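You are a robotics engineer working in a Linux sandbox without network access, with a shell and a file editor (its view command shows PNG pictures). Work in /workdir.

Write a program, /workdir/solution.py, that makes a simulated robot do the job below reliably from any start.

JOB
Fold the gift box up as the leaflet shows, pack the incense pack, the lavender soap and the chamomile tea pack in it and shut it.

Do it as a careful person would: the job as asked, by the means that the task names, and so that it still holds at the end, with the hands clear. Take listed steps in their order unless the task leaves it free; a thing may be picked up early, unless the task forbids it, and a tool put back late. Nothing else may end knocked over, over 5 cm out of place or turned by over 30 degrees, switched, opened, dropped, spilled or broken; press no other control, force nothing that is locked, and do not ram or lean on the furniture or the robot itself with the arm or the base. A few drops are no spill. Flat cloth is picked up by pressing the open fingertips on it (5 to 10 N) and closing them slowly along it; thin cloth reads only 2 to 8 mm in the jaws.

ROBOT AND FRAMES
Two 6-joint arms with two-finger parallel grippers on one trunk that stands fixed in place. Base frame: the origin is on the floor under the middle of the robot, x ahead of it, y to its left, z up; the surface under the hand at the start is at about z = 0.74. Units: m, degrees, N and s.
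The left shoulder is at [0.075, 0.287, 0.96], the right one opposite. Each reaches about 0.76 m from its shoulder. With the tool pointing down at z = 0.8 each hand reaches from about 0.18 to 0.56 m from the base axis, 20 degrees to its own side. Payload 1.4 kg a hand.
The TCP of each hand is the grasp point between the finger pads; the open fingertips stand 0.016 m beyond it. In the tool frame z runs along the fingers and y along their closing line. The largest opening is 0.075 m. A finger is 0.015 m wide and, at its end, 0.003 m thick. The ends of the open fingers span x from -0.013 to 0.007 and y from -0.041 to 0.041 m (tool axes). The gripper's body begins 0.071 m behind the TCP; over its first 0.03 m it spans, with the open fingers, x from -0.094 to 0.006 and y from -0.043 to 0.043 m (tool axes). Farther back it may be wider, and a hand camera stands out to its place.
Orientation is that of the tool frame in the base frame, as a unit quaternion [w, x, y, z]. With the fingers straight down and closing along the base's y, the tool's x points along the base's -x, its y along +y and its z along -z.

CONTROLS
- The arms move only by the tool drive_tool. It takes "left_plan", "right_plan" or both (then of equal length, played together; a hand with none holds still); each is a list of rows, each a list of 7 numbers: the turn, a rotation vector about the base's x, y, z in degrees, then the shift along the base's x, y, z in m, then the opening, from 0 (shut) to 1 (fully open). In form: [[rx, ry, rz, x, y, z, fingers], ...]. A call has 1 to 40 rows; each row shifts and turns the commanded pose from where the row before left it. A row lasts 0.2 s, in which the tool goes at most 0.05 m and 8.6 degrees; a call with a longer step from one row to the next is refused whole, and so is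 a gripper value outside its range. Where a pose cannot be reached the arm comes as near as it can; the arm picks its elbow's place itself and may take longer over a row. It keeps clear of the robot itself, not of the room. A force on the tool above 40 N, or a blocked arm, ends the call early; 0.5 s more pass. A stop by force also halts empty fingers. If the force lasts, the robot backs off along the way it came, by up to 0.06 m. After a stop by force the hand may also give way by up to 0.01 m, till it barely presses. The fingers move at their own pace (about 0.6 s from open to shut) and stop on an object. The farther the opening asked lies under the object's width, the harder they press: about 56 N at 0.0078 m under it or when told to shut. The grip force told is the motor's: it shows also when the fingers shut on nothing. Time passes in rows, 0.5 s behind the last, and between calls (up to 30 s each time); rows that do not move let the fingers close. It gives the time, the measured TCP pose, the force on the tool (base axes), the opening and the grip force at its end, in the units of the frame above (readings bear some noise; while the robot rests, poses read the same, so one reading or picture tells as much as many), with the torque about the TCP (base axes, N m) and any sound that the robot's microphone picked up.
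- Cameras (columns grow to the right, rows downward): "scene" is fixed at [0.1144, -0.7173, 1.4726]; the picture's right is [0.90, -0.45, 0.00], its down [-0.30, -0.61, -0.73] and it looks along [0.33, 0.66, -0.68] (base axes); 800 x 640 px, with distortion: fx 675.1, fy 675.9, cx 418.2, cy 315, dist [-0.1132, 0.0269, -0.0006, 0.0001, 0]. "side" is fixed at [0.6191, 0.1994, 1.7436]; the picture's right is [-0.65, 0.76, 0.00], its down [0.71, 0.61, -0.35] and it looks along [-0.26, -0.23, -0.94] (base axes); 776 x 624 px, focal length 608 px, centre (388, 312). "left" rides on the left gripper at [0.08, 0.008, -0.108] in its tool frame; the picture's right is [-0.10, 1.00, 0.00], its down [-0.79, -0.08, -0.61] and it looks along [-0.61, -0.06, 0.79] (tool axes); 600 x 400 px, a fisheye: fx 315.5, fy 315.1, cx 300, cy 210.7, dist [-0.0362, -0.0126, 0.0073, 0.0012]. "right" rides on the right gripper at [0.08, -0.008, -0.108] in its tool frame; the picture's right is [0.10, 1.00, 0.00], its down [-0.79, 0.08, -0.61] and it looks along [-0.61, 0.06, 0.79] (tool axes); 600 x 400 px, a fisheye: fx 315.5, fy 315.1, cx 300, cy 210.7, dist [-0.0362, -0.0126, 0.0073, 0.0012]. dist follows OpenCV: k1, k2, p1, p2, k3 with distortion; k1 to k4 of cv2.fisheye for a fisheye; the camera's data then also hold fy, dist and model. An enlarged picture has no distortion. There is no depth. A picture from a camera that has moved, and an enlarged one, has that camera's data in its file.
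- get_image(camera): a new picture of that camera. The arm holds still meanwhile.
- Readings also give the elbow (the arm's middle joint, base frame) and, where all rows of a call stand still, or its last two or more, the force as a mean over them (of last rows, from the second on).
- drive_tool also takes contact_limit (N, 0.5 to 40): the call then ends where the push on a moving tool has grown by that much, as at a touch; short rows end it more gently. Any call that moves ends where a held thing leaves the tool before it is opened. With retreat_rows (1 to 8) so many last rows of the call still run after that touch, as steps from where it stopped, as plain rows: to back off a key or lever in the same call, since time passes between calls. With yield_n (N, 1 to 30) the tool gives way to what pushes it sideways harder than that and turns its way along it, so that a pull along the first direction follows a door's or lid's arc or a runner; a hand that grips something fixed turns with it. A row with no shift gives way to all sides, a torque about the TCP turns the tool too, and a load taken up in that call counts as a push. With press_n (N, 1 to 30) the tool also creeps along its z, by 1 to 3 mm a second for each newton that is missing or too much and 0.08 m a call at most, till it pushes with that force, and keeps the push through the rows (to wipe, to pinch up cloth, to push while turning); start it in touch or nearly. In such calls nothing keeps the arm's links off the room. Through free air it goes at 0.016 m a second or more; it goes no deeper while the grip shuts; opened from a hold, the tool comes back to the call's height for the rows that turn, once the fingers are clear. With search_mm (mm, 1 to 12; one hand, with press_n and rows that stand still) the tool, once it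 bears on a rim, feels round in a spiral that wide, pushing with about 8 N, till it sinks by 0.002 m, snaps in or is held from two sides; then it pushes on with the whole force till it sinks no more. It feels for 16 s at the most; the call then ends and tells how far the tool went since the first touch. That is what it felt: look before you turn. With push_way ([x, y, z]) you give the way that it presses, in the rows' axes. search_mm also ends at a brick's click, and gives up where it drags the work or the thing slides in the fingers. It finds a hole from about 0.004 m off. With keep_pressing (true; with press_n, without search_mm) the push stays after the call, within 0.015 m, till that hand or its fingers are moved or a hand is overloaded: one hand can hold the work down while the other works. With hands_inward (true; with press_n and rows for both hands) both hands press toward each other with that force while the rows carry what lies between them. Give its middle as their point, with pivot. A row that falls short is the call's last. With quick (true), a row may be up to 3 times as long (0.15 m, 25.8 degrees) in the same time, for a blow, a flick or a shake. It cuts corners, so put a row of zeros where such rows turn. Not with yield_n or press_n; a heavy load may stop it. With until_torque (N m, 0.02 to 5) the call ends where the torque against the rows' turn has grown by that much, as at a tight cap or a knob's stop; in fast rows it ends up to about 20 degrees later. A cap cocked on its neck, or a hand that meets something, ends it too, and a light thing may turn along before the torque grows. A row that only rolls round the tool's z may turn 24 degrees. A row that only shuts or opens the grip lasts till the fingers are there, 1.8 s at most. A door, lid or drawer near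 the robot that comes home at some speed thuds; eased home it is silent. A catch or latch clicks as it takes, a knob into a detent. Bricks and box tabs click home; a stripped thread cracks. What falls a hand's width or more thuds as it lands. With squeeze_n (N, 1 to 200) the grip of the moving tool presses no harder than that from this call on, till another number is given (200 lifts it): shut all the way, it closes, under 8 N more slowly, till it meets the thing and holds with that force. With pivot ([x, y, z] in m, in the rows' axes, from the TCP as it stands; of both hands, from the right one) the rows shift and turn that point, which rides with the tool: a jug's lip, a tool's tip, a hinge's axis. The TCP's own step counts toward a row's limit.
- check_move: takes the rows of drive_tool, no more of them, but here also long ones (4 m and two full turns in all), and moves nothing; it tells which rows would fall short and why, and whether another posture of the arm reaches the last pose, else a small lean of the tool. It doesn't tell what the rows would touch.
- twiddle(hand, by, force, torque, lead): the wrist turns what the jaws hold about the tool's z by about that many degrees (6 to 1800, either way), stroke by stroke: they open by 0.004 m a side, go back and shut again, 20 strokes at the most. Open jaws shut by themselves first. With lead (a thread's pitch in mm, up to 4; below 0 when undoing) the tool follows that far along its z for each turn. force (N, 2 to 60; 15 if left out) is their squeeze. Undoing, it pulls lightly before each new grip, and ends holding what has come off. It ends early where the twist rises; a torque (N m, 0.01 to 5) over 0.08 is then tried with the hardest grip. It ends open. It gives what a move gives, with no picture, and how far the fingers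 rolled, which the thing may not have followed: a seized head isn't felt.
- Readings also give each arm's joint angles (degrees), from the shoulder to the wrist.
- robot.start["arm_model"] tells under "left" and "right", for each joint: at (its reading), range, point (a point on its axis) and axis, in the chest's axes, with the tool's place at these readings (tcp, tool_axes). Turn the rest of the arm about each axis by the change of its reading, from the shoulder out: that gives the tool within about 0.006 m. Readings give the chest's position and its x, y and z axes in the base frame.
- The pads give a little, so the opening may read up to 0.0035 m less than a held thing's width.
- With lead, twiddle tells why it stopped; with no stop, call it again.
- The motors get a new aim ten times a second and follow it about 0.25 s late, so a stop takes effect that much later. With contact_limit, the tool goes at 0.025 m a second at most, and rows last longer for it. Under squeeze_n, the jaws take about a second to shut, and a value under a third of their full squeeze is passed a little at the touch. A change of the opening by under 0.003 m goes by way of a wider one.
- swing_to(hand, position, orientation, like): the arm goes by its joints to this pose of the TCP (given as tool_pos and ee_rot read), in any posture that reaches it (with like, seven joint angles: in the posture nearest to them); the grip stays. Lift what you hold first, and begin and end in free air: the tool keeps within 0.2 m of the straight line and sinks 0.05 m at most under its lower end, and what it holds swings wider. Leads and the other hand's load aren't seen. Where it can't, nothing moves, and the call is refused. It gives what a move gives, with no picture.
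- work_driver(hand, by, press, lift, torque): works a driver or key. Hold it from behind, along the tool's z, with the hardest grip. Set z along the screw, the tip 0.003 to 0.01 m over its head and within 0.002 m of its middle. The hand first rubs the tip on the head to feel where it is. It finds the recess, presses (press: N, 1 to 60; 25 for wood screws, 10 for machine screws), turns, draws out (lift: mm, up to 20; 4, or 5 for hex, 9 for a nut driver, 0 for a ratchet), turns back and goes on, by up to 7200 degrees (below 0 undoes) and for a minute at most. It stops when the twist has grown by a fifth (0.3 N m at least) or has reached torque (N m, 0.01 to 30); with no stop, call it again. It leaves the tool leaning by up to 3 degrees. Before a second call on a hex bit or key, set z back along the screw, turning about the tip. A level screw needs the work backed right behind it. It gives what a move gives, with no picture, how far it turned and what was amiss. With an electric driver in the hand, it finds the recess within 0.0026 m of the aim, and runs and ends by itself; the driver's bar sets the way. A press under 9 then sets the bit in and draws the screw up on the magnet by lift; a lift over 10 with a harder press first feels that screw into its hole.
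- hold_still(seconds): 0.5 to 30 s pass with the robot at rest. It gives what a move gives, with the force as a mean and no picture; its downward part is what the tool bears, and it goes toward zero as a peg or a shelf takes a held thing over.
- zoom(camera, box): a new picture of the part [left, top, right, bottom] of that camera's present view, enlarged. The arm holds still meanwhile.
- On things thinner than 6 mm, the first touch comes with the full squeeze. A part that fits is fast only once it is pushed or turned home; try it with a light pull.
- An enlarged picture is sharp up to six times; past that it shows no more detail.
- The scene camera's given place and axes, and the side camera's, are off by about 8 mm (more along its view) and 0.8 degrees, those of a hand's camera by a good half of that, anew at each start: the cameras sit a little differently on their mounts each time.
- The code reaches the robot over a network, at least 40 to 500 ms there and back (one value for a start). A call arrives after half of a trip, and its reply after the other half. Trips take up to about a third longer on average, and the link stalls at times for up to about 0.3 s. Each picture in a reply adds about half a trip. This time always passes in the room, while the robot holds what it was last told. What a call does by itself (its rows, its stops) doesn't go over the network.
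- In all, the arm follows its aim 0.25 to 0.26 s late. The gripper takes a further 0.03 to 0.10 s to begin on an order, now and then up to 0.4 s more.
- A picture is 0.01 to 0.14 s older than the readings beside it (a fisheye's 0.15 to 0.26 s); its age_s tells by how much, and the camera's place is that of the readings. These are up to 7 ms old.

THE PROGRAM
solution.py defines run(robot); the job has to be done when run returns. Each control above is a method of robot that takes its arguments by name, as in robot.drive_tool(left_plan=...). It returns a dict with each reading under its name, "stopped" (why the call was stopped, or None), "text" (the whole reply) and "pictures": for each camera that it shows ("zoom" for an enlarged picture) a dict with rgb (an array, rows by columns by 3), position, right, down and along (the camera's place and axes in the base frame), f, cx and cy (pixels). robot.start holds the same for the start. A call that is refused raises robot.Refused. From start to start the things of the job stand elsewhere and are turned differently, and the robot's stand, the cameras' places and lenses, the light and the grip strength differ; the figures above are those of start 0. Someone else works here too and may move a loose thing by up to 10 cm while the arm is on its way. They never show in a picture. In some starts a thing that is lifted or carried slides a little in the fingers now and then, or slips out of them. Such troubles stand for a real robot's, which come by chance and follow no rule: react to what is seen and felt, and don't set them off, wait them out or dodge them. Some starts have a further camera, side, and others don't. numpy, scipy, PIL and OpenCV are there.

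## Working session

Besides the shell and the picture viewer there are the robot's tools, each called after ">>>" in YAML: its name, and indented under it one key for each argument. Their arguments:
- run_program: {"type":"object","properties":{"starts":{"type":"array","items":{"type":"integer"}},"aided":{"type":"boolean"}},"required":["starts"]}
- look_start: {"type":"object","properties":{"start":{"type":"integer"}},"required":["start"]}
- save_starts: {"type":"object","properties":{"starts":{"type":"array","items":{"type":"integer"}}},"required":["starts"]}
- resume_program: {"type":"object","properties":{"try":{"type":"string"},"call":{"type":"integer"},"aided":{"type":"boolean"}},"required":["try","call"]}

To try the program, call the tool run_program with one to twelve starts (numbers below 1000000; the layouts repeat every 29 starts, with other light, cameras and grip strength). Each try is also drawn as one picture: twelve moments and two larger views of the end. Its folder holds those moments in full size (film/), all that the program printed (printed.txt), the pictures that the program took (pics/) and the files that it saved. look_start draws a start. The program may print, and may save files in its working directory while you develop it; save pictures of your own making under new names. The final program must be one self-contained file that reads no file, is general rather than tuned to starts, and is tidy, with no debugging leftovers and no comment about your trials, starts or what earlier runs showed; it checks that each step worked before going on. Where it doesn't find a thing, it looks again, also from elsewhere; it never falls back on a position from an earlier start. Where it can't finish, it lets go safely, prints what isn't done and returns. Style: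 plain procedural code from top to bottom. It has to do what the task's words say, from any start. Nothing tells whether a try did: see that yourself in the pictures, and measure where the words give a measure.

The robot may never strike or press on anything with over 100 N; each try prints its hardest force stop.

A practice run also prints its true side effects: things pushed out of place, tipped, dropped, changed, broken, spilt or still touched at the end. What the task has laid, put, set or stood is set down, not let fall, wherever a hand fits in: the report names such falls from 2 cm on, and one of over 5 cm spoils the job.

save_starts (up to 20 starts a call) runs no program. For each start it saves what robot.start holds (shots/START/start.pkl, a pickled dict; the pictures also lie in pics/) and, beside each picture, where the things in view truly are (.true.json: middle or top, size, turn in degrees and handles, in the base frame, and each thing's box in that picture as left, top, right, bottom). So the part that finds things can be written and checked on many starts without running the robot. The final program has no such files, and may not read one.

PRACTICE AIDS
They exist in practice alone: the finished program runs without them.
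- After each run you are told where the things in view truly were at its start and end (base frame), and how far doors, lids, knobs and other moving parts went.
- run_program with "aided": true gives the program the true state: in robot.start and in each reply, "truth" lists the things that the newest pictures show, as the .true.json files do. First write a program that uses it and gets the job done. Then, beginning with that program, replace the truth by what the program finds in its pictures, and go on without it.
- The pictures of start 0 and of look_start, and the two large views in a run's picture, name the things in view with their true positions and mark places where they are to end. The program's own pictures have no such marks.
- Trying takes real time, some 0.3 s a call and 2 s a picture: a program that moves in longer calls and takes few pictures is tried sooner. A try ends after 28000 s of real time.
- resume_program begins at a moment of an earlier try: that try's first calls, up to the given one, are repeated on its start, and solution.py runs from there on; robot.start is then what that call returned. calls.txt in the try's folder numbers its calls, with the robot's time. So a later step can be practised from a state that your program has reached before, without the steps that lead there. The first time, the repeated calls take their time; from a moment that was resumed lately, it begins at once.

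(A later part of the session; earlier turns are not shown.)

```bash
cd /workdir && cat fin/4_box.py
```

```text
# ---------------------------------------------------------------- getting hold of the blank

EAR_PLACE = (381, -105, 11)


def place_box(x, y, yaw):
    """Moves the box frame, so that a hand which holds the box takes it along with its next move."""
    box.origin, box.axes = np.array([x, y, TABLE], float), turn(yaw * Z)


def flat_spot(hand, y, limits, shift=np.zeros(3), twist=0):
    """The pose (box frame) in which this hand touches the blank at this Y, where the arm will be most at ease once the
    blank has been shifted and twisted by so much."""
    x = np.clip(345 - (box.origin + box.axes @ (turn(twist * Z) @ (y * Y) + shift))[0], *limits)
    return tip_at([x, y, 0], box.axes.T @ aim(180 - 30 * SIDE[hand], -8))


def calibrate(hand):
    """Measures over the flat blank how the camera sits on this hand, and how the hand lies off its readings."""
    arm, y = arms[hand], 160 if hand == 'left' else -45
    travel(hand, shifted(flat_spot(hand, y, (-55, 20)), 90 * Z, 75))
    look(hand, slack=ANYWHERE, moved=True)
    spot = shifted(flat_spot(hand, y, (-55, 20)), 45 * Z, 75)
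    go(hand, spot, linger=3)
    arm.mount = calibrate_mount(picture(hand), arm.mount, arm.read.grip)
    seen, read = [], []
    for outward in (-30, 130):
        go(hand, shifted(spot, box.axes.T @ [0, outward * SIDE[hand], 45]), linger=3)
        look(hand, moved=True, least=50)
        seen.append(measured(hand))
        read.append(arm.read)
    seen_way, read_way = seen[1].p - seen[0].p, read[1].p - read[0].p
    tilt = turn((heading(read_way) - heading(seen_way)) * Z) @ seen[0].R @ read[0].R.T
    link.note('bias', hand, turn_of(tilt), [round(TABLE + a.p[2] - b.p[2], 1) for a, b in zip(seen, read)], round(norm(seen_way) - norm(read_way), 1))  #D
    check(abs(norm(seen_way) - norm(read_way)) < 10 and norm(turn_of(tilt)) < 10, 'the blank has moved meanwhile')
    arm.bias = ((TABLE + seen[0].p[2] - read[0].p[2]) * Z, tilt)
    look(hand, moved=True)
    travel(hand, rest_pose(hand))


def find_blank():
    """Finds the blank, calibrates both hands over it, and finds the things to pack."""
    find_box(survey(), (0, 180), 60)
    if box.axes[0, 0] < 0:
        take_stock(-link.mirror)
        find_box(survey(), (0,), 60)
    for hand in SIDE:
        calibrate(hand)
    find_items(survey())


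# Points on the blank's edge behind which a finger can hook (also at the opposite X), and the way in which it then pushes.
HOOKS = {'left': (((77, 303, 0), -X), ((127.5, 230, 0), -X), ((0, 324, 0), -Y), ((108, 269, 0), -Y)),
         'right': (((88, -165, 0), -X), ((0, -183.3, 0), Y))}


def hooked_way(hand, shift, twist):
    """The first and last pose of a finger that pushes this hand's end of the blank by an edge, if there is one. The
    finger trails behind the hand, or it would dig into the cloth."""
    hooks = HOOKS[hand] if hand == 'left' or box.angles.get('front', 0) < 5 else ()
    for lean, (point, push), s, turned in product((20, 32, 8), hooks, (1, -1), (0, 45, -45, 90, -90)):
        point, push = np.multiply(point, [s, 1, 1]), push * [s, 1, 1]
        step = turn(twist * Z) @ point + shift - point
        R = turn(lean * np.cross(Z, push)) @ aim(heading(push) + turned)
        way = tip_at(point - 16 * push, R), tip_at(point + step - 4 * push, R)
        if step @ push > max(4, 0.55 * norm(step), norm(shift) / 3 + abs(twist)) and all(at_ease(hand, to_base(p)) for p in way):
            return way


def pressed_way(hand, shift, twist):
    """The same for a finger that presses on the card, and slips on it a good deal."""
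    for y in (300, 260, 215, 160) if hand == 'left' else (-160, -105, -45) if box.angles.get('front', 0) < 5 else (-45,):
        spot = flat_spot(hand, y, (-60, 70) if box.angles.get('side+', 0) < 10 else (-15, 15), shift, twist)
        step = turn(twist * Z) @ spot.p + shift - spot.p
        way = spot, shifted(spot, step + min(14, 2 * norm(step)) * unit(step))
        if all(at_ease(hand, to_base(pose)) for pose in way):
            break
    return way


def drag_stroke(shift, twist):
    ways = {hand: way for hand in SIDE if (way := hooked_way(hand, shift, twist))}
    ways = ways or {hand: pressed_way(hand, shift, twist) for hand in SIDE}
    link.note('drag', shift[:2], round(twist), [(h[0], _v(tip_of(way[0])), round(heading(way[0].R[:, 0])), _v(way[0].R[:, 2] * 10)) for h, way in ways.items()])  #D
    move(**{hand: [shifted(start, 80 * Z), shifted(start, 12 * Z)] for hand, (start, _) in ways.items()}, spin=8)
    for stage, speed in ((0, 8), (1, 10)):
        move(**{hand: [shifted(way[stage], -(1 + sink(hand, way[stage].p, 4)) * Z)] for hand, way in ways.items()}, speed=speed)
        [dev_state(f'  s{stage}', hand) for hand in ways]  #D
    lags = {hand: (tip_of(end) - tip_of(measured(hand))) * [1, 1, 0] for hand, (_, end) in ways.items()}
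    move(**{hand: [shifted(commanded(hand), 0.8 * lag)] for hand, lag in lags.items()}, speed=6)
    [dev_state(f'  s2 {_v(tip_of(ways[hand][1]))}', hand) for hand in ways]  #D
    box.origin, box.axes = box.origin + box.axes @ shift, box.axes @ turn(twist * Z)
    move(**{hand: [shifted(measured(hand), up * Z, 0) for up in (5, 80)] for hand in ways}, speed=15)


def drag_box(x, y, yaw, near, judge='right'):
    """Slides the blank to this place with both hands, stroke by stroke, till the `judge` hand finds it near enough."""
    def still_to_go():
        return box.axes.T @ ([x, y, TABLE] - box.origin), turn_of(turn(yaw * Z) @ box.axes.T)[2]

    def miss():
        return max(norm(still_to_go()[0]), abs(still_to_go()[1]) / 0.4)
    if miss() < near and not link.attempt:
        return
    for stroke in range(10):
        for hand in sorted(SIDE, key=lambda hand: hand != judge):
            lookout = shifted(flat_spot(hand, 130 if hand == 'left' else -70, (-40, 15)), 95 * Z)
            (go if stroke else travel)(hand, lookout)
            look(hand, slack=ANYWHERE if hand == judge else (15, 4), moved=hand == judge)
            if miss() < 9 + 1.5 * stroke:
                return
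        shift, twist = still_to_go()
        share = 1 / max(1, norm(shift) / 80, abs(twist) / 18)
        drag_stroke(share * shift, share * twist)
    raise Mishap('the blank does not slide to its place')


def holder_axes(hand):
    return aim(180, -15, -25 * SIDE[hand])


def hold_down(hand, x, y, force):
    depth = min(28, sink(hand, [x, y, 0], force)) - 4
    go(hand, tip_at([x, y, 70], holder_axes(hand)), tip_at([x, y, 12], holder_axes(hand)), speed=25)
    go(hand, tip_at([x, y, -depth], holder_axes(hand)), speed=8)


def lift_off(hand):
    go(hand, *(Pose(measured(hand).p + up * Z, holder_axes(hand), 0) for up in (5, 80)), speed=15)


def check_card(hand, complaint):
    check(1 < arms[hand].read.grip < 5, complaint)


def pinch_card(hand, name):
    jaws(hand, 0)
    check_card(hand, f'the fingers missed the panel {name}')


def dwell(hand, name, seconds):
    """Card keeps about 0.6 of the angle at which it is held for some seconds, so every crease is overbent."""
    wait(seconds)
    dev_state('dwell', hand)  #D
    check_card(hand, f'the panel {name} slid out of the fingers')


# ---------------------------------------------------------------- leaflet, step 2: the sides

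def pinch_ear(s):
    """The flat blank's only handle: the right hand grips a front ear from edge to edge, one finger in the cut beside it."""
    def pose(dx, dy, height):
        return tip_at([s * (92.9 + dx), -139.2 + dy, height], aim(90 - 5 * s), 43, -s)

    def touch(dx, dy):
        """Sets the fingers down, and gives the height at which the arm reads the inner one."""
        settle('right', pose(dx, dy, clear + 3.5), 0.7)
        look('right', slack=(4, 2), least=35)
        settle('right', pose(dx, dy, clear), 0.5)
        nudge('right', -(clear + depth) * Z, speed=4, linger=2)
        dev_state('down', 'right')  #D
        read = arms['right'].read
        return (tip_of(read) - s * 21.5 * read.R[:, 1])[2]
    go('right', pose(0, 0, 60), pose(5, -8, 24), linger=2)
    look('right', slack=(12, 4), moved=True)
    clear, depth = 4.5 + box.angles.get(named('side', s), 0) / 8, 1 + sink('right', pose(0, 0, 0).p, 3)
    table = touch(4, -13)
    for dx, dy in ((0, 0), (-1, -0.7), (1, -0.7), (0, -1.5), (-2, -1.2), (2, -1.2)):
        nudge('right', (clear + depth + 6.5) * Z, speed=6)
        height = touch(dx, dy) - table
        link.note('height', round(height, 2))  #D
        if height < 1.3:
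            return check(24 < jaws('right', 0) < 36, 'the ear slid out of the fingers')
    raise Mishap('the fingers find no hold on the ear')


def on_side(s, angle, radius, grip=0, height=0):
    """The left hand astride a side that stands at this angle, its tip that far from the crease."""
    R = turn(s * (90 - angle) * Y)
    return tip_at(np.array([91.6 * s, 42, CARD / 2 + height]) + radius * R[:, 2], R @ aim(90, -35), grip)


def fold_side(s):
    """The right hand raises the side a little by its ear. The left hand takes the side over and creases it."""
    name, other = named('side', s), named('side', -s)
    lean, raised, folding, end = (68, 52, (365, -100, 11), (371, -100, -1)) if s > 0 else (75, 50, (350, -100, 16), EAR_PLACE)
    drag_box(*((341, -91, 15) if s > 0 else (371, -100, -1)), near=0 if s > 0 else 20, judge='left')
    go('left', tip_at([10, 120, 130], aim(105, -20), 54))

    def astride(angle, radius):
        aside = 35 * s * np.sin(np.radians(lean - min(angle, lean))) / np.sin(np.radians(lean))
        return shifted(on_side(s, lean, radius, 44), aside * X)

    def look_at_side(angle, guesses=()):
        go('left', shifted(astride(angle, 62), [-20 * s, 10, 15]), astride(angle, 58), speed=25)
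        look('left', {other: 2, name: 6}, (10, 4), guesses=guesses)
    if link.attempt:
        look_at_side(raised, other_angles(name, (0, 25, 55, 85)))
        if box.angles[name] < 10:
            box.angles[name] = 0
        go('left', tip_at([10, 120, 130], aim(105, -20), 54))
    by_ear = box.angles.get(name, 0) < 42
    if by_ear:
        go('right', tip_at([50 * s, -150, 110], aim(120), 60))
        pinch_ear(s)
        held, start = commanded('right'), box.angles.get(name, 0)
        hinge = tip_of(held) - s * 21.5 * held.R[:, 1] + Z
        go('right', *(swung(held, hinge, -s * angle * Y) for angle in np.linspace(0, raised - start, 4)[1:]), spin=4)
        box.angles[name] = raised
    look_at_side(box.angles[name])
    angle = box.angles[name]
    check(angle > 40, 'the side did not rise')
    settle('left', astride(angle, 50), 2, rounds=1)
    nudge('left', astride(angle, 20).p - measured('left').p, speed=12)
    settle('left', astride(angle, 20), 2.5, rounds=2)
    jaws('left', 0)
    if by_ear:
        jaws('right', 41)
        off = commanded('right')
        go('right', shifted(off, [0, -15, 18]), shifted(off, [0, -35, 25]), tip_at([100 * s, -190, 70], aim(90, 0, 30 * s), 50),
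           tip_at([-60, -230, 110], aim(120), 60))
    check_card('left', 'the fingers missed the side')
    box.origin = box.origin + box.axes @ (astride(angle, 20).p - on_side(s, lean, 20).p)
    box.angles[name] = lean
    look('left', {name: 3}, (6, 3), moved=True)
    radius = np.clip(norm((tip_of(measured('left')) - [91.6 * s, 0, CARD / 2])[::2]), 14, 32)
    go('left', on_side(s, 90, radius, height=3), linger=0)
    place_box(*folding)
    press = -sink('left', 90 * s * X, 3)
    go('left', on_side(s, 90, radius, height=3), speed=12, spin=3)
    go('left', *(on_side(s, angle, radius, height=press) for angle in np.linspace(90, 150, 7)), spin=5, linger=2)
    box.angles.update({name: 85, named('ear', s): -13, named('rear', s): -13})
    dwell('left', name, 10)
    go('left', *(on_side(s, angle, radius, height=press / 2) for angle in (134, 119, 103, 88)), on_side(s, 88, radius, height=3),
       spin=6, linger=0)
    place_box(*end)
    go('left', on_side(s, 88, radius, height=3), on_side(s, 88, radius, height=-1), speed=12, spin=3)
    jaws('left', 40)
    go('left', on_side(s, 90, 75, 40), speed=12, spin=3)
    look('left', {other: 2, name: 5}, (12, 4), moved=True)
    check(box.angles[name] > 74, 'the side sprang back')


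# ---------------------------------------------------------------- leaflet, step 3: the four ears

def on_ear(name, angle, away, grip=0, height=29, skew=0):
    """A hand astride an ear from above, its camera toward the ear's free end or `away` from it."""
    s, end = (1 if name[-1] == '+' else -1), (1 if name.startswith('rear') else -1)
    direction = end * (90 + s * angle)
    point = np.array([92.6 * s, 78.3 * end, height + (0 if away else 2)]) + (31 if away else 43) * turn(direction * Z)[:, 0]
    return tip_at(point, aim(direction + 180 * away + s * end * skew), grip)


def fold_ear(hand, name, away, skew, entry):
    def pose(angle, grip, height):
        return on_ear(name, angle, away, grip, height, skew)
    go(hand, entry, pose(-13, 40, 75), pose(-13, 40, 60), spin=8)
    look(hand, {'side+': 2, 'side-': 2, name: 5}, guesses=other_angles(name, (-13, 15, 45, 75)))
    start = box.angles[name]
    go(hand, pose(start, 40, 58), pose(start, 40, 29), speed=15)
    pinch_card(hand, name)
    go(hand, *(on_ear(name, angle, away) for angle in np.linspace(start + skew, 149, 9)), linger=2)
    dwell(hand, name, 8)
    go(hand, *(on_ear(name, angle, away) for angle in (128, 106, 85)), linger=0)
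    jaws(hand, 24)
    box.angles[name] = 88
    box.folded.add(name)
    go(hand, on_ear(name, 85, away, 24, 70))


def fold_ears():
    drag_box(*EAR_PLACE, near=20)
    if not box.folded >= {'ear+', 'ear-', 'rear-'}:
        go('left', tip_at([0, 150, 120], aim(135, -15), 60), tip_at([55, 240, 80], holder_axes('left'), 60))
        hold_down('left', 55, 240, 7)
        for name, away, skew, entry in (('ear+', False, 0, tip_at([60, -130, 100], aim(200), 40)),
                                        ('ear-', True, 15, tip_at([0, -110, 90], aim(170), 40)),
                                        ('rear-', True, 0, tip_at([-70, 40, 90], aim(250), 40))):
            if name not in box.folded:
                fold_ear('right', name, away, skew, entry)
    go('right', tip_at([-20, -60, 100], aim(180), 40), tip_at([0, -140, 80], holder_axes('right')))
    hold_down('right', 0, -150, 7)
    if measured('left').p[2] < 60:
        lift_off('left')
    if 'rear+' not in box.folded:
        fold_ear('left', 'rear+', False, 0, tip_at([70, 150, 90], aim(120), 40))
    lift_off('right')
    go('left', tip_at([40, 130, 130], aim(150), 40), rest_pose('left'))


# ---------------------------------------------------------------- leaflet, steps 4 and 5: the front wall

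ROLLED = {'front': 90, 'top': 82, 'inner': 98, 'side+': 88, 'side-': 88}


def look_at_front():
    go('right', tip_at([0, -130, 130], aim(150), 40), tip_at([-70, -150, 120], aim(180, -25, 15), 60))
    guesses = [{'front': 0, 'top': 0, 'inner': 0}, {'front': 25, 'top': 0, 'inner': 0}, {'front': 52, 'top': 55, 'inner': 10},
               {'front': 52, 'top': 55, 'inner': 58}, ROLLED]
    look('right', {'front': 5, 'top': 5 if link.attempt else 0.5}, (12, 4), moved=True, guesses=guesses if link.attempt else ())


def start_front_crease():
    """Tips the box forward by a side, so that the table bends the front wall up enough for a finger to get under it."""
    def pose(tilt, grip=0, height=24, press=0):
        return shifted(swung(tip_at([92.3, -42, height], aim(90, -25), grip), -81.5 * Y, tilt * X), -press * Z)
    go('right', tip_at([60, -80, 110], aim(130), 40), pose(0, 40, 62))
    look('right', {'side+': 2, 'side-': 2}, moved=True)
    go('right', pose(0, 40, 58), pose(0, 40), speed=15)
    pinch_card('right', 'side+')
    go('right', *(pose(tilt, press=3) for tilt in np.linspace(0, 55, 6)), spin=4, linger=2)
    box.angles['front'] = 24
    wait(5)
    go('right', *(pose(tilt) for tilt in np.linspace(55, 0, 6)), spin=4)
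    jaws('right', 40)
    go('right', pose(0, 40, 70))


def on_wall(height, grip, roll=0, inward=0):
    return tip_at([0, inward - 78.3, height], aim(180, -10, roll), grip)


def roll_front_wall():
    """One finger pushes the wall up and its inner half over the ears. Then both fingers press the halves together."""
    def pose(front, top, inner, radius, slope, grip, gap, lead=0):
        R, t = panel_frames({'front': front, 'top': top, 'inner': inner})['inner']
        return tip_at(R @ [0, -136.5 - radius, -CARD / 2 - gap] + t + lead * Y, aim(180, -10, 90 - slope), grip, 1)
    go('left', tip_at([0, 60, 120], holder_axes('left')))
    hold_down('left', 0, 25, 9)
    look('right', slack=(4, 2))
    start = min(box.angles['front'], 35)
    go('right', tip_at([0, -225, 70], aim(180, -10, 35)), shifted(pose(start, 0, 0, 28, 55, 0, 18), -35 * Y),
       pose(start, 0, 0, 28, 55, 0, 14), speed=20)
    for stage in ((40, 5, 5, 26, 55, 0, 2, 3), (60, 12, 8, 26, 58, 10, 2, 6), (78, 15, 10, 28, 62, 35, 2, 9),
                  (90, 30, 12, 30, 65, 50, 2, 12), (90, 50, 25, 32, 65, 54, 0, 10), (90, 65, 45, 35, 68, 54, -2, 6),
                  (90, 75, 62, 38, 72, 48, -4, 2)):
        go('right', pose(*stage), speed=10)
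    go('right', on_wall(4, 34, 10, 4), on_wall(-6, 30, 3, 2), speed=5, spin=4)
    dev_state('low', 'right')  #D
    lift_off('left')
    go('left', tip_at([0, 200, 150], holder_axes('left')))
    go('right', on_wall(2, 30), on_wall(3, 14), speed=6, spin=4, linger=0)
    check(7 < jaws('right', 0) < 12, 'the inner wall did not come down')
    box.angles.update(ROLLED)
    jaws('right', 13)
    stroke_inner_wall()


def stroke_inner_wall():
    """Presses the wall's halves together, and lets the pads slide down them, which takes the tabs into their slots."""
    if link.clicks < 2:
        go('right', on_wall(15, 13), speed=8)
        jaws('right', 0)
        jaws('right', 0, 9)
        nudge('right', -(8 + sink('right', -78 * Y, 17)) * Z, speed=4, linger=2)
        dev_state('stroke', 'right')  #D
        jaws('right', 0, 4)
        jaws('right', 13)
    go('right', on_wall(12, 24), on_wall(72, 24), speed=15)


def seat_tabs():
    """Presses on the wall's top until both tabs have clicked home."""
    for x, force in ((0, 10), (0, 18)):
        if link.clicks < 2:
            go('right', tip_at([x, -76, 75], aim(90), 30), spin=8)
            look('right', slack=(8, 3), moved=True)
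            settle('right', tip_at([x, -76, 62], aim(90)), 1.5, rounds=2)
            above = commanded('right')
            nudge('right', -(10 + sink('right', -76 * Y, force)) * Z, speed=6, linger=2)
            dev_state('seat', 'right')  #D
            go('right', shifted(above, 15 * Z))


def fold_front_wall():
    if box.angles.get('front', 0) < 80:
        drag_box(*EAR_PLACE, near=25)
    look_at_front()
    if box.angles['front'] < 15:
        start_front_crease()
        look_at_front()
        check(box.angles['front'] > 15, 'the front wall did not rise')
    if box.angles['front'] < 80:
        link.clicks = 0
        roll_front_wall()
    elif link.clicks < 2:
        go('right', on_wall(75, 30), on_wall(15, 30), speed=15)
        stroke_inner_wall()
    seat_tabs()
    check(link.clicks >= 2 or link.attempt > 2, 'the tabs did not click home')
    go('left', rest_pose('left'))


# ---------------------------------------------------------------- leaflet, steps 6 and 7: back wall, wings and flap

def wall_grip(tilt=0):
    return shifted(swung(tip_at([0, -78.3, 18], aim(180, -25)), 81.5 * Y, -tilt * X), -2 * Z)


def look_over_wall():
    travel('right', tip_at([-50, -80, 130], aim(180, -15), 40))
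    look('right', slack=ANYWHERE, moved=True)


def holds_wall():
    return arms['right'].command.grip == 0 and 7 < arms['right'].read.grip < 12


def grip_wall(grip):
    go('right', shifted(grip, 55 * Z, 30))
    go('right', shifted(grip, 0, 30), speed=15)
    jaws('right', 0, 28)
    check(holds_wall(), 'the fingers missed the front wall')


def slide_box(x, y, yaw):
    held = commanded('right')
    place_box(x, y, yaw)
    go('right', shifted(held, Z), held, speed=10, spin=3)


def carry_box(x, y, yaw):
    """The right hand slides the box to this place by its front wall, and keeps hold of it. Close to the robot's
    stand only an upright hand fits in."""
    if not holds_wall():
        look_over_wall()
        if not at_ease('right', to_base(wall_grip())):
            grip_wall(tip_at([50, -78.3, 18], aim(180, 4)))
            slide_box(x, y, yaw)
            release_wall()
            look_over_wall()
        grip_wall(wall_grip())
    slide_box(x, y, yaw)


def release_wall():
    jaws('right', 14)
    jaws('right', 30)
    nudge('right', 60 * Z)


def behind_lid(back, lid, y, gap=3):
    """The shut left hand on the outside of the lid, at the blank's Y."""
    R, t = panel_frames({'back': back, 'lid': lid})['lid']
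    return tip_at(R @ [0, y, -CARD / 2 - gap] + t, aim(180, -10, -35))


def lid_guesses(steps):
    return [{'back': box.angles.get('back', 0) + step} for step in steps]


def look_at_lid(steps=(-12, 12)):
    travel('left', tip_at([-60, 230, 220], aim(180, -25, -20), 60))
    look('left', {'back': 5, 'lid': 3}, (12, 4), guesses=lid_guesses(steps))


def get_behind_lid(y):
    back, lid = box.angles['back'], box.angles['lid']
    ready = behind_lid(back, lid, y, 25)
    go('left', Pose(np.r_[0, ready.p[1] + 55, 230], ready.R, 0), shifted(ready, 55 * Y), behind_lid(back, lid, y, 20))


def raise_back_wall():
    """Tips the box backward, so that the table starts the crease, and then pushes the lid up and over."""
    carry_box(388, -118, 7)
    if link.attempt:
        look_at_lid((-20, 20, 40))
    if box.angles.get('back', 0) < 12:
        go('left', rest_pose('left'))
        go('right', *(wall_grip(tilt) for tilt in np.linspace(0, 50, 5)), spin=4)
        box.angles['back'] = 17
        wait(6)
        go('right', *(wall_grip(tilt) for tilt in np.linspace(50, 0, 5)), spin=4)
        check(holds_wall(), 'the front wall slid out of the fingers')
        look_at_lid((-10, 8))
        check(box.angles['back'] > 10, 'the back wall did not rise')
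    get_behind_lid(300)
    stages = [stage for stage in ((35, 3), (55, 6), (75, 12), (88, 22), (90, 38)) if stage[0] > box.angles['back']]
    go('left', *(behind_lid(*stage, 300) for stage in stages), speed=15)
    box.angles.update(back=44, lid=16)
    wait(9)
    go('left', behind_lid(75, 25, 300), behind_lid(55, 15, 300), shifted(behind_lid(55, 15, 300), [0, 60, 15]), speed=20)


def astride_panel(name, point, direction, up, angles, grip=0):
    """A hand that grips a panel at this point of the blank, its fingers along `direction` in the panel's plane."""
    z, y = turn(direction * Z)[:, 0], up * Z
    R, t = panel_frames({**box.angles, **angles})[name]
    return tip_at(R @ [*point, 0] + t, R @ np.array([np.cross(y, z), y, z]).T, grip)


def lid_still_up():
    if box.angles['back'] < 25:
        box.angles['lid'] = min(box.angles['lid'], 20)
        raise_back_wall()


def fold_wing(s):
    name = named('wing', s)

    def pose(angle, grip=0):
        return astride_panel(name, (118 * s, 244), -98 if s > 0 else -86, -s, {name: angle}, grip)
    carry_box(*((385, -120, 15) if s > 0 else (400, -125, 15)))
    if link.attempt:
        look_at_lid()
        lid_still_up()
        travel('left', backed(pose(0, 58), 75))
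    go('left', backed(pose(0, 58), 62), backed(pose(0, 58), 45), spin=8)
    look('left', {'back': 4, 'lid': 2, name: 8 if link.attempt else 0.5}, (10, 3),
         guesses=lid_guesses((-8, 8)) + other_angles(name, (0, 30, 60)))
    start = box.angles[name]
    go('left', backed(pose(start, 58), 40), pose(start, 58), speed=15)
    pinch_card('left', name)
    go('left', *(pose(angle) for angle in np.linspace(start, 157, 9)), linger=2)
    dwell('left', name, 9)
    go('left', *(pose(angle) for angle in (134, 111, 88)), linger=0)
    jaws('left', 24)
    go('left', backed(pose(88, 24), 60))
    box.angles.update({name: 90, 'back': box.angles['back'] - 3, 'lid': box.angles['lid'] - 1})


def fold_flap():
    """The flap is creased less than the wings, so that it will press on the front wall and keep the lid shut."""
    def pose(back, lid, flap, grip=0):
        return astride_panel('flap', (0, 302), -50, -1, {'back': back, 'lid': lid, 'flap': flap}, grip)
    carry_box(372, -115, 0)
    if link.attempt:
        look_at_lid()
        lid_still_up()
    ready = backed(pose(box.angles['back'], box.angles['lid'], 0, 70), 55)
    lookout = shifted(ready, -45 * ready.R[:, 1])
    if link.attempt:
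        travel('left', lookout)
    go('left', lookout, spin=8)
    look('left', {'back': 4, 'lid': 2, 'flap': 8 if link.attempt else 2}, (10, 3),
         guesses=lid_guesses((-8, 8)) + other_angles('flap', (0, 30, 60)))
    start = np.array([box.angles[name] for name in ('back', 'lid', 'flap')])
    go('left', backed(pose(*start, 70), 45), pose(*start, 70), speed=15)
    pinch_card('left', 'flap')
    goal = np.array([19, 6, 128])
    go('left', *(pose(*(start + (goal - start) * [lower, lower, fold]))
                 for lower, fold in ((0.25, 0.15), (0.5, 0.3), (0.75, 0.45), (1, 0.6), (1, 0.8), (1, 1))), speed=15, spin=5, linger=2)
    dwell('left', 'flap', 9)
    go('left', pose(19, 6, 109), pose(23, 8, 90), pose(29, 11, 77), speed=15, spin=5, linger=0)
    jaws('left', 24)
    go('left', backed(pose(29, 11, 77, 24), 50), speed=15)
    box.angles.update(back=23, lid=16, flap=73)
    travel('left', rest_pose('left'))


PACKING_PLACE = (372, -30)


def at_packing_place(near):
    return max(norm(box.origin[:2] - PACKING_PLACE), 3 * abs(heading(box.axes[:, 0]))) < near


def set_box_down():
    carry_box(*PACKING_PLACE, 0)
    release_wall()
    look_over_wall()
    look('right', {'back': 5}, guesses=lid_guesses((-10, 10)))
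    travel('right', rest_pose('right'))


# ---------------------------------------------------------------- leaflet, step 8: shutting the lid

SHUT = {'back': 89, 'lid': 92, 'flap': 87}
SPRUNG = {'back': 51, 'lid': 46, 'flap': 80}
LID_STATES = (SHUT, SPRUNG, {'back': 85, 'lid': 75}, {'back': 48, 'lid': 24}, {'back': 25, 'lid': 16})


def shoehorn(lean, grip, depth=11):
    """The right hand astride the front wall, leaning out, so that its inner finger guides the flap in."""
    R = aim(180, -10, lean)
    return tip_at(np.array([0, -73, 53.5]) + depth * R[:, 2], R, grip, 1)


def lid_is_shut():
    travel('left', tip_at([-70, 130, 220], aim(180, -5, -20), 60))
    look('left', {'back': 4, 'lid': 4}, (15, 5), moved=True, guesses=LID_STATES)
    travel('left', rest_pose('left'))
    return box.angles['back'] + box.angles['lid'] > 173


def shut_lid():
    if link.attempt and lid_is_shut():
        return
    look_over_wall()
    if not at_packing_place(25):
        set_box_down()
        look_over_wall()
    look_at_lid()
    go('right', on_wall(75, 26), on_wall(36, 26))
    jaws('right', 0, 20)
    check(holds_wall(), 'the fingers missed the front wall')
    get_behind_lid(258)
    stages = [stage for stage in ((50, 14), (65, 16)) if sum(stage) > box.angles['back'] + box.angles['lid']]
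    lid = max(22, box.angles['lid'])
    go('left', *(behind_lid(*stage, 258) for stage in stages), behind_lid(85, lid, 258), speed=15)
    go('right', shoehorn(0, 22), shoehorn(20, 22), shoehorn(40, 22), speed=10, spin=6)
    box.angles.update(SPRUNG)
    go('left', *(behind_lid(90, angle, 252 - angle / 5) for angle in (36, 44, 52, 60) if angle > lid), speed=8)
    dev_state('60', 'left')  #D
    check(tip_of(measured('left'))[2] < 126, 'a wing has caught on a side')
    for angle, lean, grip in ((65, 28, 18), (70, 18, 14), (75, 12, 12), (82, 10, 12), (87, 10, 12)):
        move(left=[behind_lid(90, angle, 240, 0)], right=[shoehorn(lean, grip)], speed=4, spin=3, linger=2)
        dev_state(str(angle), 'left')  #D
    move(left=[behind_lid(90, 90, 240, -4)], right=[shoehorn(14, 14, 0), shoehorn(20, 16, -15)], speed=3, spin=3)
    dev_state('out', 'left')  #D
    go('right', shoehorn(30, 16, -90), speed=12)
    if tip_of(measured('left'))[2] < 68:
        go('left', behind_lid(90, 90, 245, -14), speed=5)
        wait(12)
    dev_state('press', 'left')  #D
    go('left', behind_lid(90, 90, 245, 15), speed=3)
    go('left', behind_lid(90, 90, 245, 70), shifted(behind_lid(90, 90, 245, 70), [0, 120, 80]))
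    travel('right', rest_pose('right'))
    wait(5)
    box.angles.update(SHUT)
    check(lid_is_shut(), 'the lid sprang open')
```

```bash
cd /workdir && cat fin/3_motion.py fin/6_run.py fin/dev.py w/x_short.py
```

```text
# ---------------------------------------------------------------- talking to the robot

HIGH = TABLE + 245
ANYWHERE = (20, 6)


def real(hand):
    """The robot's own name for this hand."""
    return hand if link.mirror > 0 else {'left': 'right', 'right': 'left'}[hand]


def reflection():
    return np.diag([1.0, link.mirror, 1.0])


def reading(reply, hand):
    w, x, y, z = reply[real(hand) + '_ee_rot']
    M = reflection()
    return Pose(M @ reply[real(hand) + '_tool_pos'] * 1000, M @ Rotation.from_quat([x, y, z, w]).as_matrix() @ M,
                reply[real(hand) + '_grip_width'] * 1000)


def take_stock(mirror):
    """Sets the arms' state up from the latest readings, plain (1) or mirrored (-1). A hand truly lies off its reading
    by a shift and a turn: `bias` is their usual size, `error` what the latest look showed."""
    link.mirror = mirror
    for hand, arm in arms.items():
        arm.read = arm.command = reading(link.reply, hand)
        arm.error = arm.bias = (np.zeros(3), np.eye(3))
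        arm.cast = None
        tool, camera = reading(link.robot.start, hand), link.robot.start['pictures'][real(hand)]
        axes = reflection() @ np.array([camera['right'], camera['down'], camera['along']]).T * [mirror, 1, 1]
        arm.mount = (tool.R.T @ (reflection() @ camera['position'] * 1000 - tool.p),
                     tool.R.T @ Rotation.from_matrix(axes).as_matrix())


def ask(control, **arguments):
    """Calls one of the robot's controls, and counts the clicks that it hears."""
    try:
        reply = getattr(link.robot, control)(**arguments)
    except link.robot.Refused as refusal:
        raise Mishap(f'the robot refused a call ({refusal})')
    link.clicks += sum(line.count('click') for line in reply['text'].split('\n') if line.startswith('heard'))
    dev_called(reply)  #D
    return reply


def call(control, **arguments):
    link.reply = ask(control, **arguments)
    for hand, arm in arms.items():
        arm.read = reading(link.reply, hand)
    return link.reply


def wait(seconds):
    call('hold_still', seconds=float(seconds))


def picture(hand):
    """A new picture of this hand's camera, with its colours sorted and its place as well as it is known."""
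    arm = arms[hand]
    camera = ask('get_image', camera=real(hand))['pictures'][real(hand)]
    rgb = cv2.GaussianBlur(camera['rgb'][:, ::link.mirror].astype(np.float32), (0, 0), 0.7)
    if arm.cast is None:
        arm.cast = colour_cast(rgb)
    p, R = arm.read.p + arm.error[0], arm.error[1] @ arm.read.R
    view = SimpleNamespace(rgb=rgb * np.exp([-arm.cast[0], 0, -arm.cast[1]]).astype(np.float32), dist=camera['dist'],
                           focal=np.array([camera['f'], camera['fy']]), tool=p, eye=p + R @ arm.mount[0], axes=R @ arm.mount[1],
                           centre=np.array([camera['cx'] if link.mirror > 0 else rgb.shape[1] - 1 - camera['cx'], camera['cy']]))
    view.hidden = own_hand(view, arm.mount, arm.read.grip)
    view.colours = sort_colours(view)
    view.evidence = card_evidence(view)
    dev_view(hand, view)  #D
    return view


# ---------------------------------------------------------------- poses

def aim(yaw, pitch=0, roll=0):
    """Tool axes with the fingers down and the camera's side toward `yaw`. The fingers then swing toward the camera's
    side by `pitch`, and along their closing line by `roll`."""
    return turn(yaw * Z) @ np.diag([1.0, -1, -1]) @ turn(pitch * Y) @ turn(-roll * X)


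def tip_at(point, R, grip=0, finger=0):
    """The pose that puts the end of one finger's pad (1 or -1), or the middle between both (0), at this point."""
    return Pose(np.array(point, float) - R @ [0, finger * grip / 2, 16], R, grip)


def tip_of(pose):
    return pose.p + 16 * pose.R[:, 2]


def shifted(pose, shift, grip=None):
    return Pose(pose.p + shift, pose.R, pose.grip if grip is None else grip)


def backed(pose, distance):
    return shifted(pose, -distance * pose.R[:, 2])


def swung(pose, point, vector):
    R = turn(vector)
    return Pose(point + R @ (pose.p - point), R @ pose.R, pose.grip)


def to_box(pose):
    return Pose(box.axes.T @ (pose.p - box.origin), box.axes.T @ pose.R, pose.grip)


def to_base(pose):
    return Pose(box.origin + box.axes @ pose.p, box.axes @ pose.R, pose.grip)


def corrected(hand, pose):
    """A pose in the arm's own terms, as it truly lies in the box frame."""
    shift, R = arms[hand].error
    return to_box(Pose(pose.p + shift, R @ pose.R, pose.grip))


def measured(hand):
    return corrected(hand, arms[hand].read)


def commanded(hand):
    return corrected(hand, arms[hand].command)


def sink(hand, point, force):
    """How far the command must lie below this point of the box frame for the soft arm to press on it with that force."""
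    return force * norm((box.origin + box.axes @ point - shoulder(hand))[:2]) ** 2 / 1.05e5


# ---------------------------------------------------------------- moving

def between(a, b, speed=30, spin=7):
    shift, vector = b.p - a.p, turn_of(b.R @ a.R.T)
    count = int(max(1, np.ceil(norm(shift) / speed - 1e-6), np.ceil(norm(vector) / spin - 1e-6)))
    return [Pose(a.p + shift * f, turn(vector * f) @ a.R, a.grip + (b.grip - a.grip) * f if b.grip else 0)
            for f in np.arange(1, count + 1) / count]


def row(a, b):
    M = reflection()
    return [*map(float, M @ turn_of(b.R @ a.R.T) * link.mirror), *map(float, M @ (b.p - a.p) / 1000), float(min(b.grip / 75, 1))]


def drive(paths, jolts=0, **options):
    """Plays the hands' paths, one pose a row. A call that breaks off harmlessly is taken up again, and so many
    stops by force as `jolts` allows."""
    breaks = 0
    while any(paths.values()):
        count = min(40, max(map(len, paths.values())))
        plans = {}
        for hand, path in paths.items():
            path += [path[-1] if path else arms[hand].command] * (count - len(path))
            plans[real(hand) + '_plan'] = [row(a, b) for a, b in zip([arms[hand].command] + path, path[:count])]
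        reply = call('drive_tool', **plans, **options)
        stop = reply['stopped'] or ''
        short = [hand for hand in paths if re.search(f'^{real(hand)}.*reach', reply['text'], re.MULTILINE)]
        stopped_row = re.search(r'row (\d+)', stop)
        done = min(int(stopped_row[1]), count) if stopped_row else count
        for hand, arm in arms.items():
            if hand in paths:
                arm.command, paths[hand] = paths[hand][done - 1], paths[hand][done:]
            if stop or hand in short:
                goal, arm.command = arm.command, arm.read._replace(grip=arm.command.grip)
                if hand in paths and (stop or paths[hand] or norm(goal.p - arm.read.p) > (15 if breaks else 6)):
                    paths[hand] = between(arm.command, goal) + paths[hand] + [(paths[hand] or [goal])[-1]]
        breaks += bool(stop or short)
        jolts -= bool(stop) and 'left the tool' not in stop
        check(jolts >= 0, 'the arm met something')
        check(breaks < 4, 'the arm cannot follow its path')


def move(speed=30, spin=7, linger=1, **ways):
    """Takes each hand that is named through its poses, which are given in the box frame."""
    paths = {}
    for hand, poses in ways.items():
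        path, (shift, R) = [arms[hand].command], arms[hand].error
        for pose in map(to_base, poses):
            path += between(path[-1], Pose(pose.p - shift, R.T @ pose.R, pose.grip), speed, spin)
        paths[hand] = path[1:] + path[-1:] * linger
    drive(paths)


def go(hand, *poses, **pace):
    move(**{hand: poses}, **pace)


def nudge(hand, shift, **pace):
    go(hand, shifted(commanded(hand), shift), **pace)


def jaws(hand, opening, squeeze=200):
    """Opens or shuts the fingers, and gives the width at which they stand."""
    drive({hand: [arms[hand].command._replace(grip=opening)] * (3 if opening else 5)}, jolts=2, squeeze_n=squeeze)
    dev_state('jaws', hand)  #D
    return arms[hand].read.grip


def settle(hand, pose, near, rounds=3):
    """Corrects the command until the soft arm has truly come to this pose."""
    for _ in range(rounds):
        now, command = measured(hand), commanded(hand)
        shift, R = pose.p - now.p, pose.R @ now.R.T
        if norm(shift) < near and norm(turn_of(R)) < 1:
            return
        go(hand, Pose(command.p + shift, R @ command.R, pose.grip))


def within_reach(hand, pose):
    """This pose (base frame), moved toward or away from the shoulder, or else also set upright, as far as the arm needs it."""
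    out = (pose.p - shoulder(hand)) * [1, 1, 0]
    steps = sorted((step for step in range(-400, 200, 10) if norm(out) + step > 220), key=abs)
    poses = (Pose(pose.p + step * unit(out), R, pose.grip) for R in (pose.R, aim(heading(pose.R[:, 0]), -10)) for step in steps)
    return next((near for near in poses if joint_margin(hand, near) > 8), pose)


def travel(hand, goal):
    """To a pose (box frame) over the top of everything; the wrist turns by way of its middle position."""
    arms[hand].error = arms[hand].bias
    start, end = (within_reach(hand, pose._replace(p=np.r_[pose.p[:2], max(pose.p[2], HIGH)]))
                  for pose in (arms[hand].command, to_base(goal)))
    middle = (start.p + end.p) / 2
    middle = within_reach(hand, Pose(middle, aim(heading(shoulder(hand) - middle)), goal.grip))
    go(hand, *map(to_box, (start, middle, end)), goal, spin=8)


def rest_pose(hand):
    return to_box(Pose(np.array([290.0, 330 * SIDE[hand], HIGH]), aim(180), 75))


def let_go():
    """Opens the fingers, draws them off whatever they touch and takes both hands up out of the way."""
    for hand, arm in arms.items():
        arm.error = arm.bias
        if arm.command.grip < 30 and arm.read.grip > 1:
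            jaws(hand, min(arm.read.grip + 16, 75))
    for hand in sorted(SIDE, key=lambda hand: -arms[hand].read.p[2]):
        if arms[hand].read.p[2] < HIGH - 20:
            with suppress(Mishap):
                go(hand, backed(measured(hand)._replace(grip=arms[hand].command.grip), 60), speed=15)
        travel(hand, rest_pose(hand))


# ---------------------------------------------------------------- keeping track of the box

def look(hand, free=None, slack=(8, 3), moved=False, guesses=(), least=20):
    """Measures the box, and the creases in `free`, with this hand's camera. What differs from the expected is put down
    to the arm's error or, if the box may have `moved`, to the box. `guesses` are other states it may be in.
    `slack` is the expected error of its place and turn; at `least` so many points of its edges must agree."""
    arm = arms[hand]
    view, places = picture(hand), [(box.origin, box.axes)]
    if slack == ANYWHERE:
        places += likely_places([view], box.angles, *places[0], range(-100, 101, 25), range(-100, 101, 25), range(-24, 25, 12))
    fit = fit_box(view, places, [box.angles] + [{**box.angles, **guess} for guess in guesses], free or {}, slack)
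    dev_fit(hand, fit, free, slack, guesses)  #D
    check(fit.count >= least and fit.bare < 0.3, 'the box is not as it was thought to be')
    box.angles = fit.angles
    R = fit.axes @ arm.mount[1].T
    p = fit.eye - R @ arm.mount[0]
    if moved:
        box.axes = turn(turn_of(arm.bias[1] @ arm.read.R @ R.T)[2] * Z)
        box.origin = np.r_[(arm.read.p - box.axes @ p)[:2], TABLE]
    arm.error = (box.origin + box.axes @ p - arm.read.p, box.axes @ R @ arm.read.R.T)


def other_angles(name, angles):
    """After a mishap, a crease may stand at any of these angles."""
    return [{name: angle} for angle in angles] if link.attempt else []


def survey():
    """Four pictures of the table from high up, from other places at each attempt."""
    views, aside = [], (0, 40, -40, 70)[link.attempt % 4]
    for arm in arms.values():
        arm.error = arm.bias
    for x, y, outward, pitch in ((360, 290, -60, 8), (320, 240, 25, 0)):
        move(**{hand: [to_box(Pose(np.array([x, s * (y + aside), HIGH]), aim(180 + s * outward, pitch), 0))]
                for hand, s in SIDE.items()}, spin=8, linger=3)
        views += [picture(hand) for hand in SIDE]
    move(**{hand: [rest_pose(hand)] for hand in SIDE})
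    return views


def find_box(views, yaws, spread, guesses=({},)):
    """Searches the whole table for the box, turned by one of these angles give or take `spread`, in one of these states."""
    free = {'back': 12, 'lid': 8} if box.angles.get('back', 0) > 10 else {}
    fits = []
    for yaw, guess in product(yaws, guesses):
        angles = {**box.angles, **guess}
        for place in likely_places(views, angles, TABLE * Z, turn(yaw * Z), range(220, 550, 40), range(-280, 281, 40),
                                   range(-spread, spread + 1, 15)):
            state = fit_silhouette(views, *place, angles, free, (30, 10))[1:]
            fits.append((sum(fit_silhouette([view], *state, {}, (25, 5))[0] for view in views), state))
    score, (box.origin, box.axes, box.angles) = max(fits, key=lambda fit: fit[0])
    link.note('find_box', [round(fit[0]) for fit in fits], dev_box())  #D
    check(score > 600, 'the box is not to be seen')


# ---------------------------------------------------------------- the job

def start_afresh(step):
    """After a mishap: hands off, and a new look at the whole table."""
    let_go()
    if step is not find_blank:
        views = survey()
        find_box(views, [heading(box.axes[:, 0])], 30, LID_STATES if step is shut_lid else ({},))
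        if step in (park, pack):
            find_items(views)
        if step is not shut_lid:
            look_over_wall()
            travel('right', rest_pose('right'))


def carry_out(title, step, *arguments):
    """Tries a step a few times, and tells whether it worked."""
    for link.attempt in range(4):
        try:
            link.note('==', title, link.attempt)  #D
            if link.attempt:
                start_afresh(step)
            step(*arguments)
            return True
        except Mishap as mishap:
            print(f'{title}: {mishap}')
            link.note('!!', mishap)  #D
    return False


def run(robot):
    link.robot, link.reply, link.clicks = robot, robot.start, 0
    take_stock(1)
    place_box(0, 0, 0)
    box.angles, box.folded = {}, set()
    steps = [('find the blank', find_blank),
             *((f'clear the {name} out of the way', park, name) for name in ITEMS),
             ('fold the far side up', fold_side, 1),
             ('fold the near side up', fold_side, -1),
             ('fold the ears in', fold_ears),
             ('fold and lock the front wall', fold_front_wall),
             ('raise the back wall', raise_back_wall),
             ('fold the near wing', fold_wing, -1),
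             ('fold the far wing', fold_wing, 1),
             ('fold the flap', fold_flap),
             ('set the box down for packing', set_box_down),
             *((f'pack the {name}', pack, name) for name in ITEMS),
             ('shut the lid', shut_lid)]
    for number, step in enumerate(steps):
        if not carry_out(*step):
            print('Not done:', '; '.join(title for title, *_ in steps[number:]))
            carry_out('let go', let_go)
            return
    print('The gift box is folded, packed and shut.')


# ---- dev only
import pickle
np.set_printoptions(suppress=True,precision=1,linewidth=200)
SH={'left side':'side-','right side':'side+','left front ear':'ear-','right front ear':'ear+','left back ear':'rear-','right back ear':'rear+','front wall':'front','wall top':'top','inner wall':'inner','back wall':'back','lid':'lid','left lid wing':'wing-','right lid wing':'wing+','lid flap':'flap'}
D=SimpleNamespace(log=[],true={},shown={},things={},views=[],n=0)
def _note(*a): D.log.append(f"{link.reply.get('time_s',0):.0f} "+' '.join(map(str,a)))
link.note=_note
def _v(v): return ','.join(str(int(round(x))) for x in v)
def _truth(r):
    for t in r.get('truth',[]):
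        if 'now' in t and t['name'][9:] in SH:
            n=SH[t['name'][9:]]; D.true[n if link.mirror>0 else n.translate({43:45,45:43})]=t['now']
        elif 'yaw' in t: D.things[t['name']]=t
def _pose(n):
    t=D.things.get(n)
    if t: return np.array(t['centre'])*1000*[1,link.mirror,1],(t['yaw'] if link.mirror>0 else 180-t['yaw'])
def dev_box():
    t=_pose('gift box'); return f"est {_v([*box.origin[:2],heading(box.axes[:,0])])}"+(f" true {_v([*t[0][:2],t[1]])}" if t else '')
def dev_called(r):
    _truth(r); D.n+=1
    if r.get('stopped'): _note('STOP',r['stopped'][:75])
    for l in r['text'].split('\n'):
        if not l.startswith(('stops so far','time_s','left_','right_','chest','left joints','right joints','stopped','picture','scene','taken','left:','right:')) and l.strip(): _note('>>',l[:5]+l[l.find('('):][:110] if 'reach' in l else l[:100])
def _changes():
    ch={k:v for k,v in D.true.items() if abs(v-D.shown.get(k,0))>1.5}; D.shown.update(ch); return ' '.join(f'{k}{v:.0f}' for k,v in ch.items())
def dev_state(tag,h):
    a=arms[h]; F=box.axes.T@reflection()@link.reply[real(h)+'_force']
    _note(tag,h[0],f"w{a.read.grip:.1f} tip {_v(tip_of(measured(h)))} e {_v(measured(h).p-commanded(h).p)} F {_v(F)} |",_changes())
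def dev_view(h,v): D.views.append(dict(h=h,t=link.reply.get('time_s',0),view={k:(np.clip(x,0,255).astype(np.uint8) if k=='rgb' else x) for k,x in vars(v).items() if k not in('colours','evidence','hidden')},mount=arms[h].mount,width=arms[h].read.grip,origin=box.origin,axes=box.axes,angles=dict(box.angles),true=dict(D.true),read=tuple(arms[h].read),pose=_pose('gift box'),q=link.reply[real(h)+'_joint angles'],mirror=link.mirror))
def dev_fit(h,f,free,slack,guesses):
    D.views[-1].update(fit={**vars(f),'angles':dict(f.angles)},free=free,slack=slack,guesses=guesses); R=f.axes@arms[h].mount[1].T; m=measured(h)
    _note(f"look#{len(D.views)-1} {h[0]} n{f.count} b{f.bare:.2f} d {_v(f.eye-R@arms[h].mount[0]-m.p)} t {_v(turn_of(R@m.R.T))}",*[f"{n}{f.angles[n]:.0f}({D.true.get(n,0):.0f})" for n in free or {}],dev_box())
def dev_item(tag,n):
    i=items[n]; t=_pose(n)
    _note(f'item#{len(D.views)-1}',tag,n[:7],i and f"q{i.quality:.2f} at {_v([*i.centre,i.yaw])} inbox {_v(box.axes.T@(i.centre-box.origin))}",i and t and f"err {_v([*(i.centre-t[0]),(i.yaw-t[1]+90)%180-90])}")
_run=run
def run(robot):
    link.mirror=1; link.reply=robot.start; _truth(robot.start)
    try: _run(robot)
    finally:
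        _note('END',D.n,'calls',{k:round(v) for k,v in D.true.items()}); open('log.txt','w').write('\n'.join(D.log)+'\n'); pickle.dump(D.views,open('views.pkl','wb'))

UNTIL='ears'; SKIP=()
FAIL={}
_check=check
def check(c,msg):
    if FAIL.get(msg,0)>0 and c: FAIL[msg]-=1; raise Mishap('FORCED '+msg)
    _check(c,msg)
_co=carry_out
def carry_out(title,step,*a):
    if UNTIL in title: return False
    if any(k in title for k in SKIP): return True
    if 'near side' in title: FAIL['the side did not rise']=1
    return _co(title,step,*a)
```

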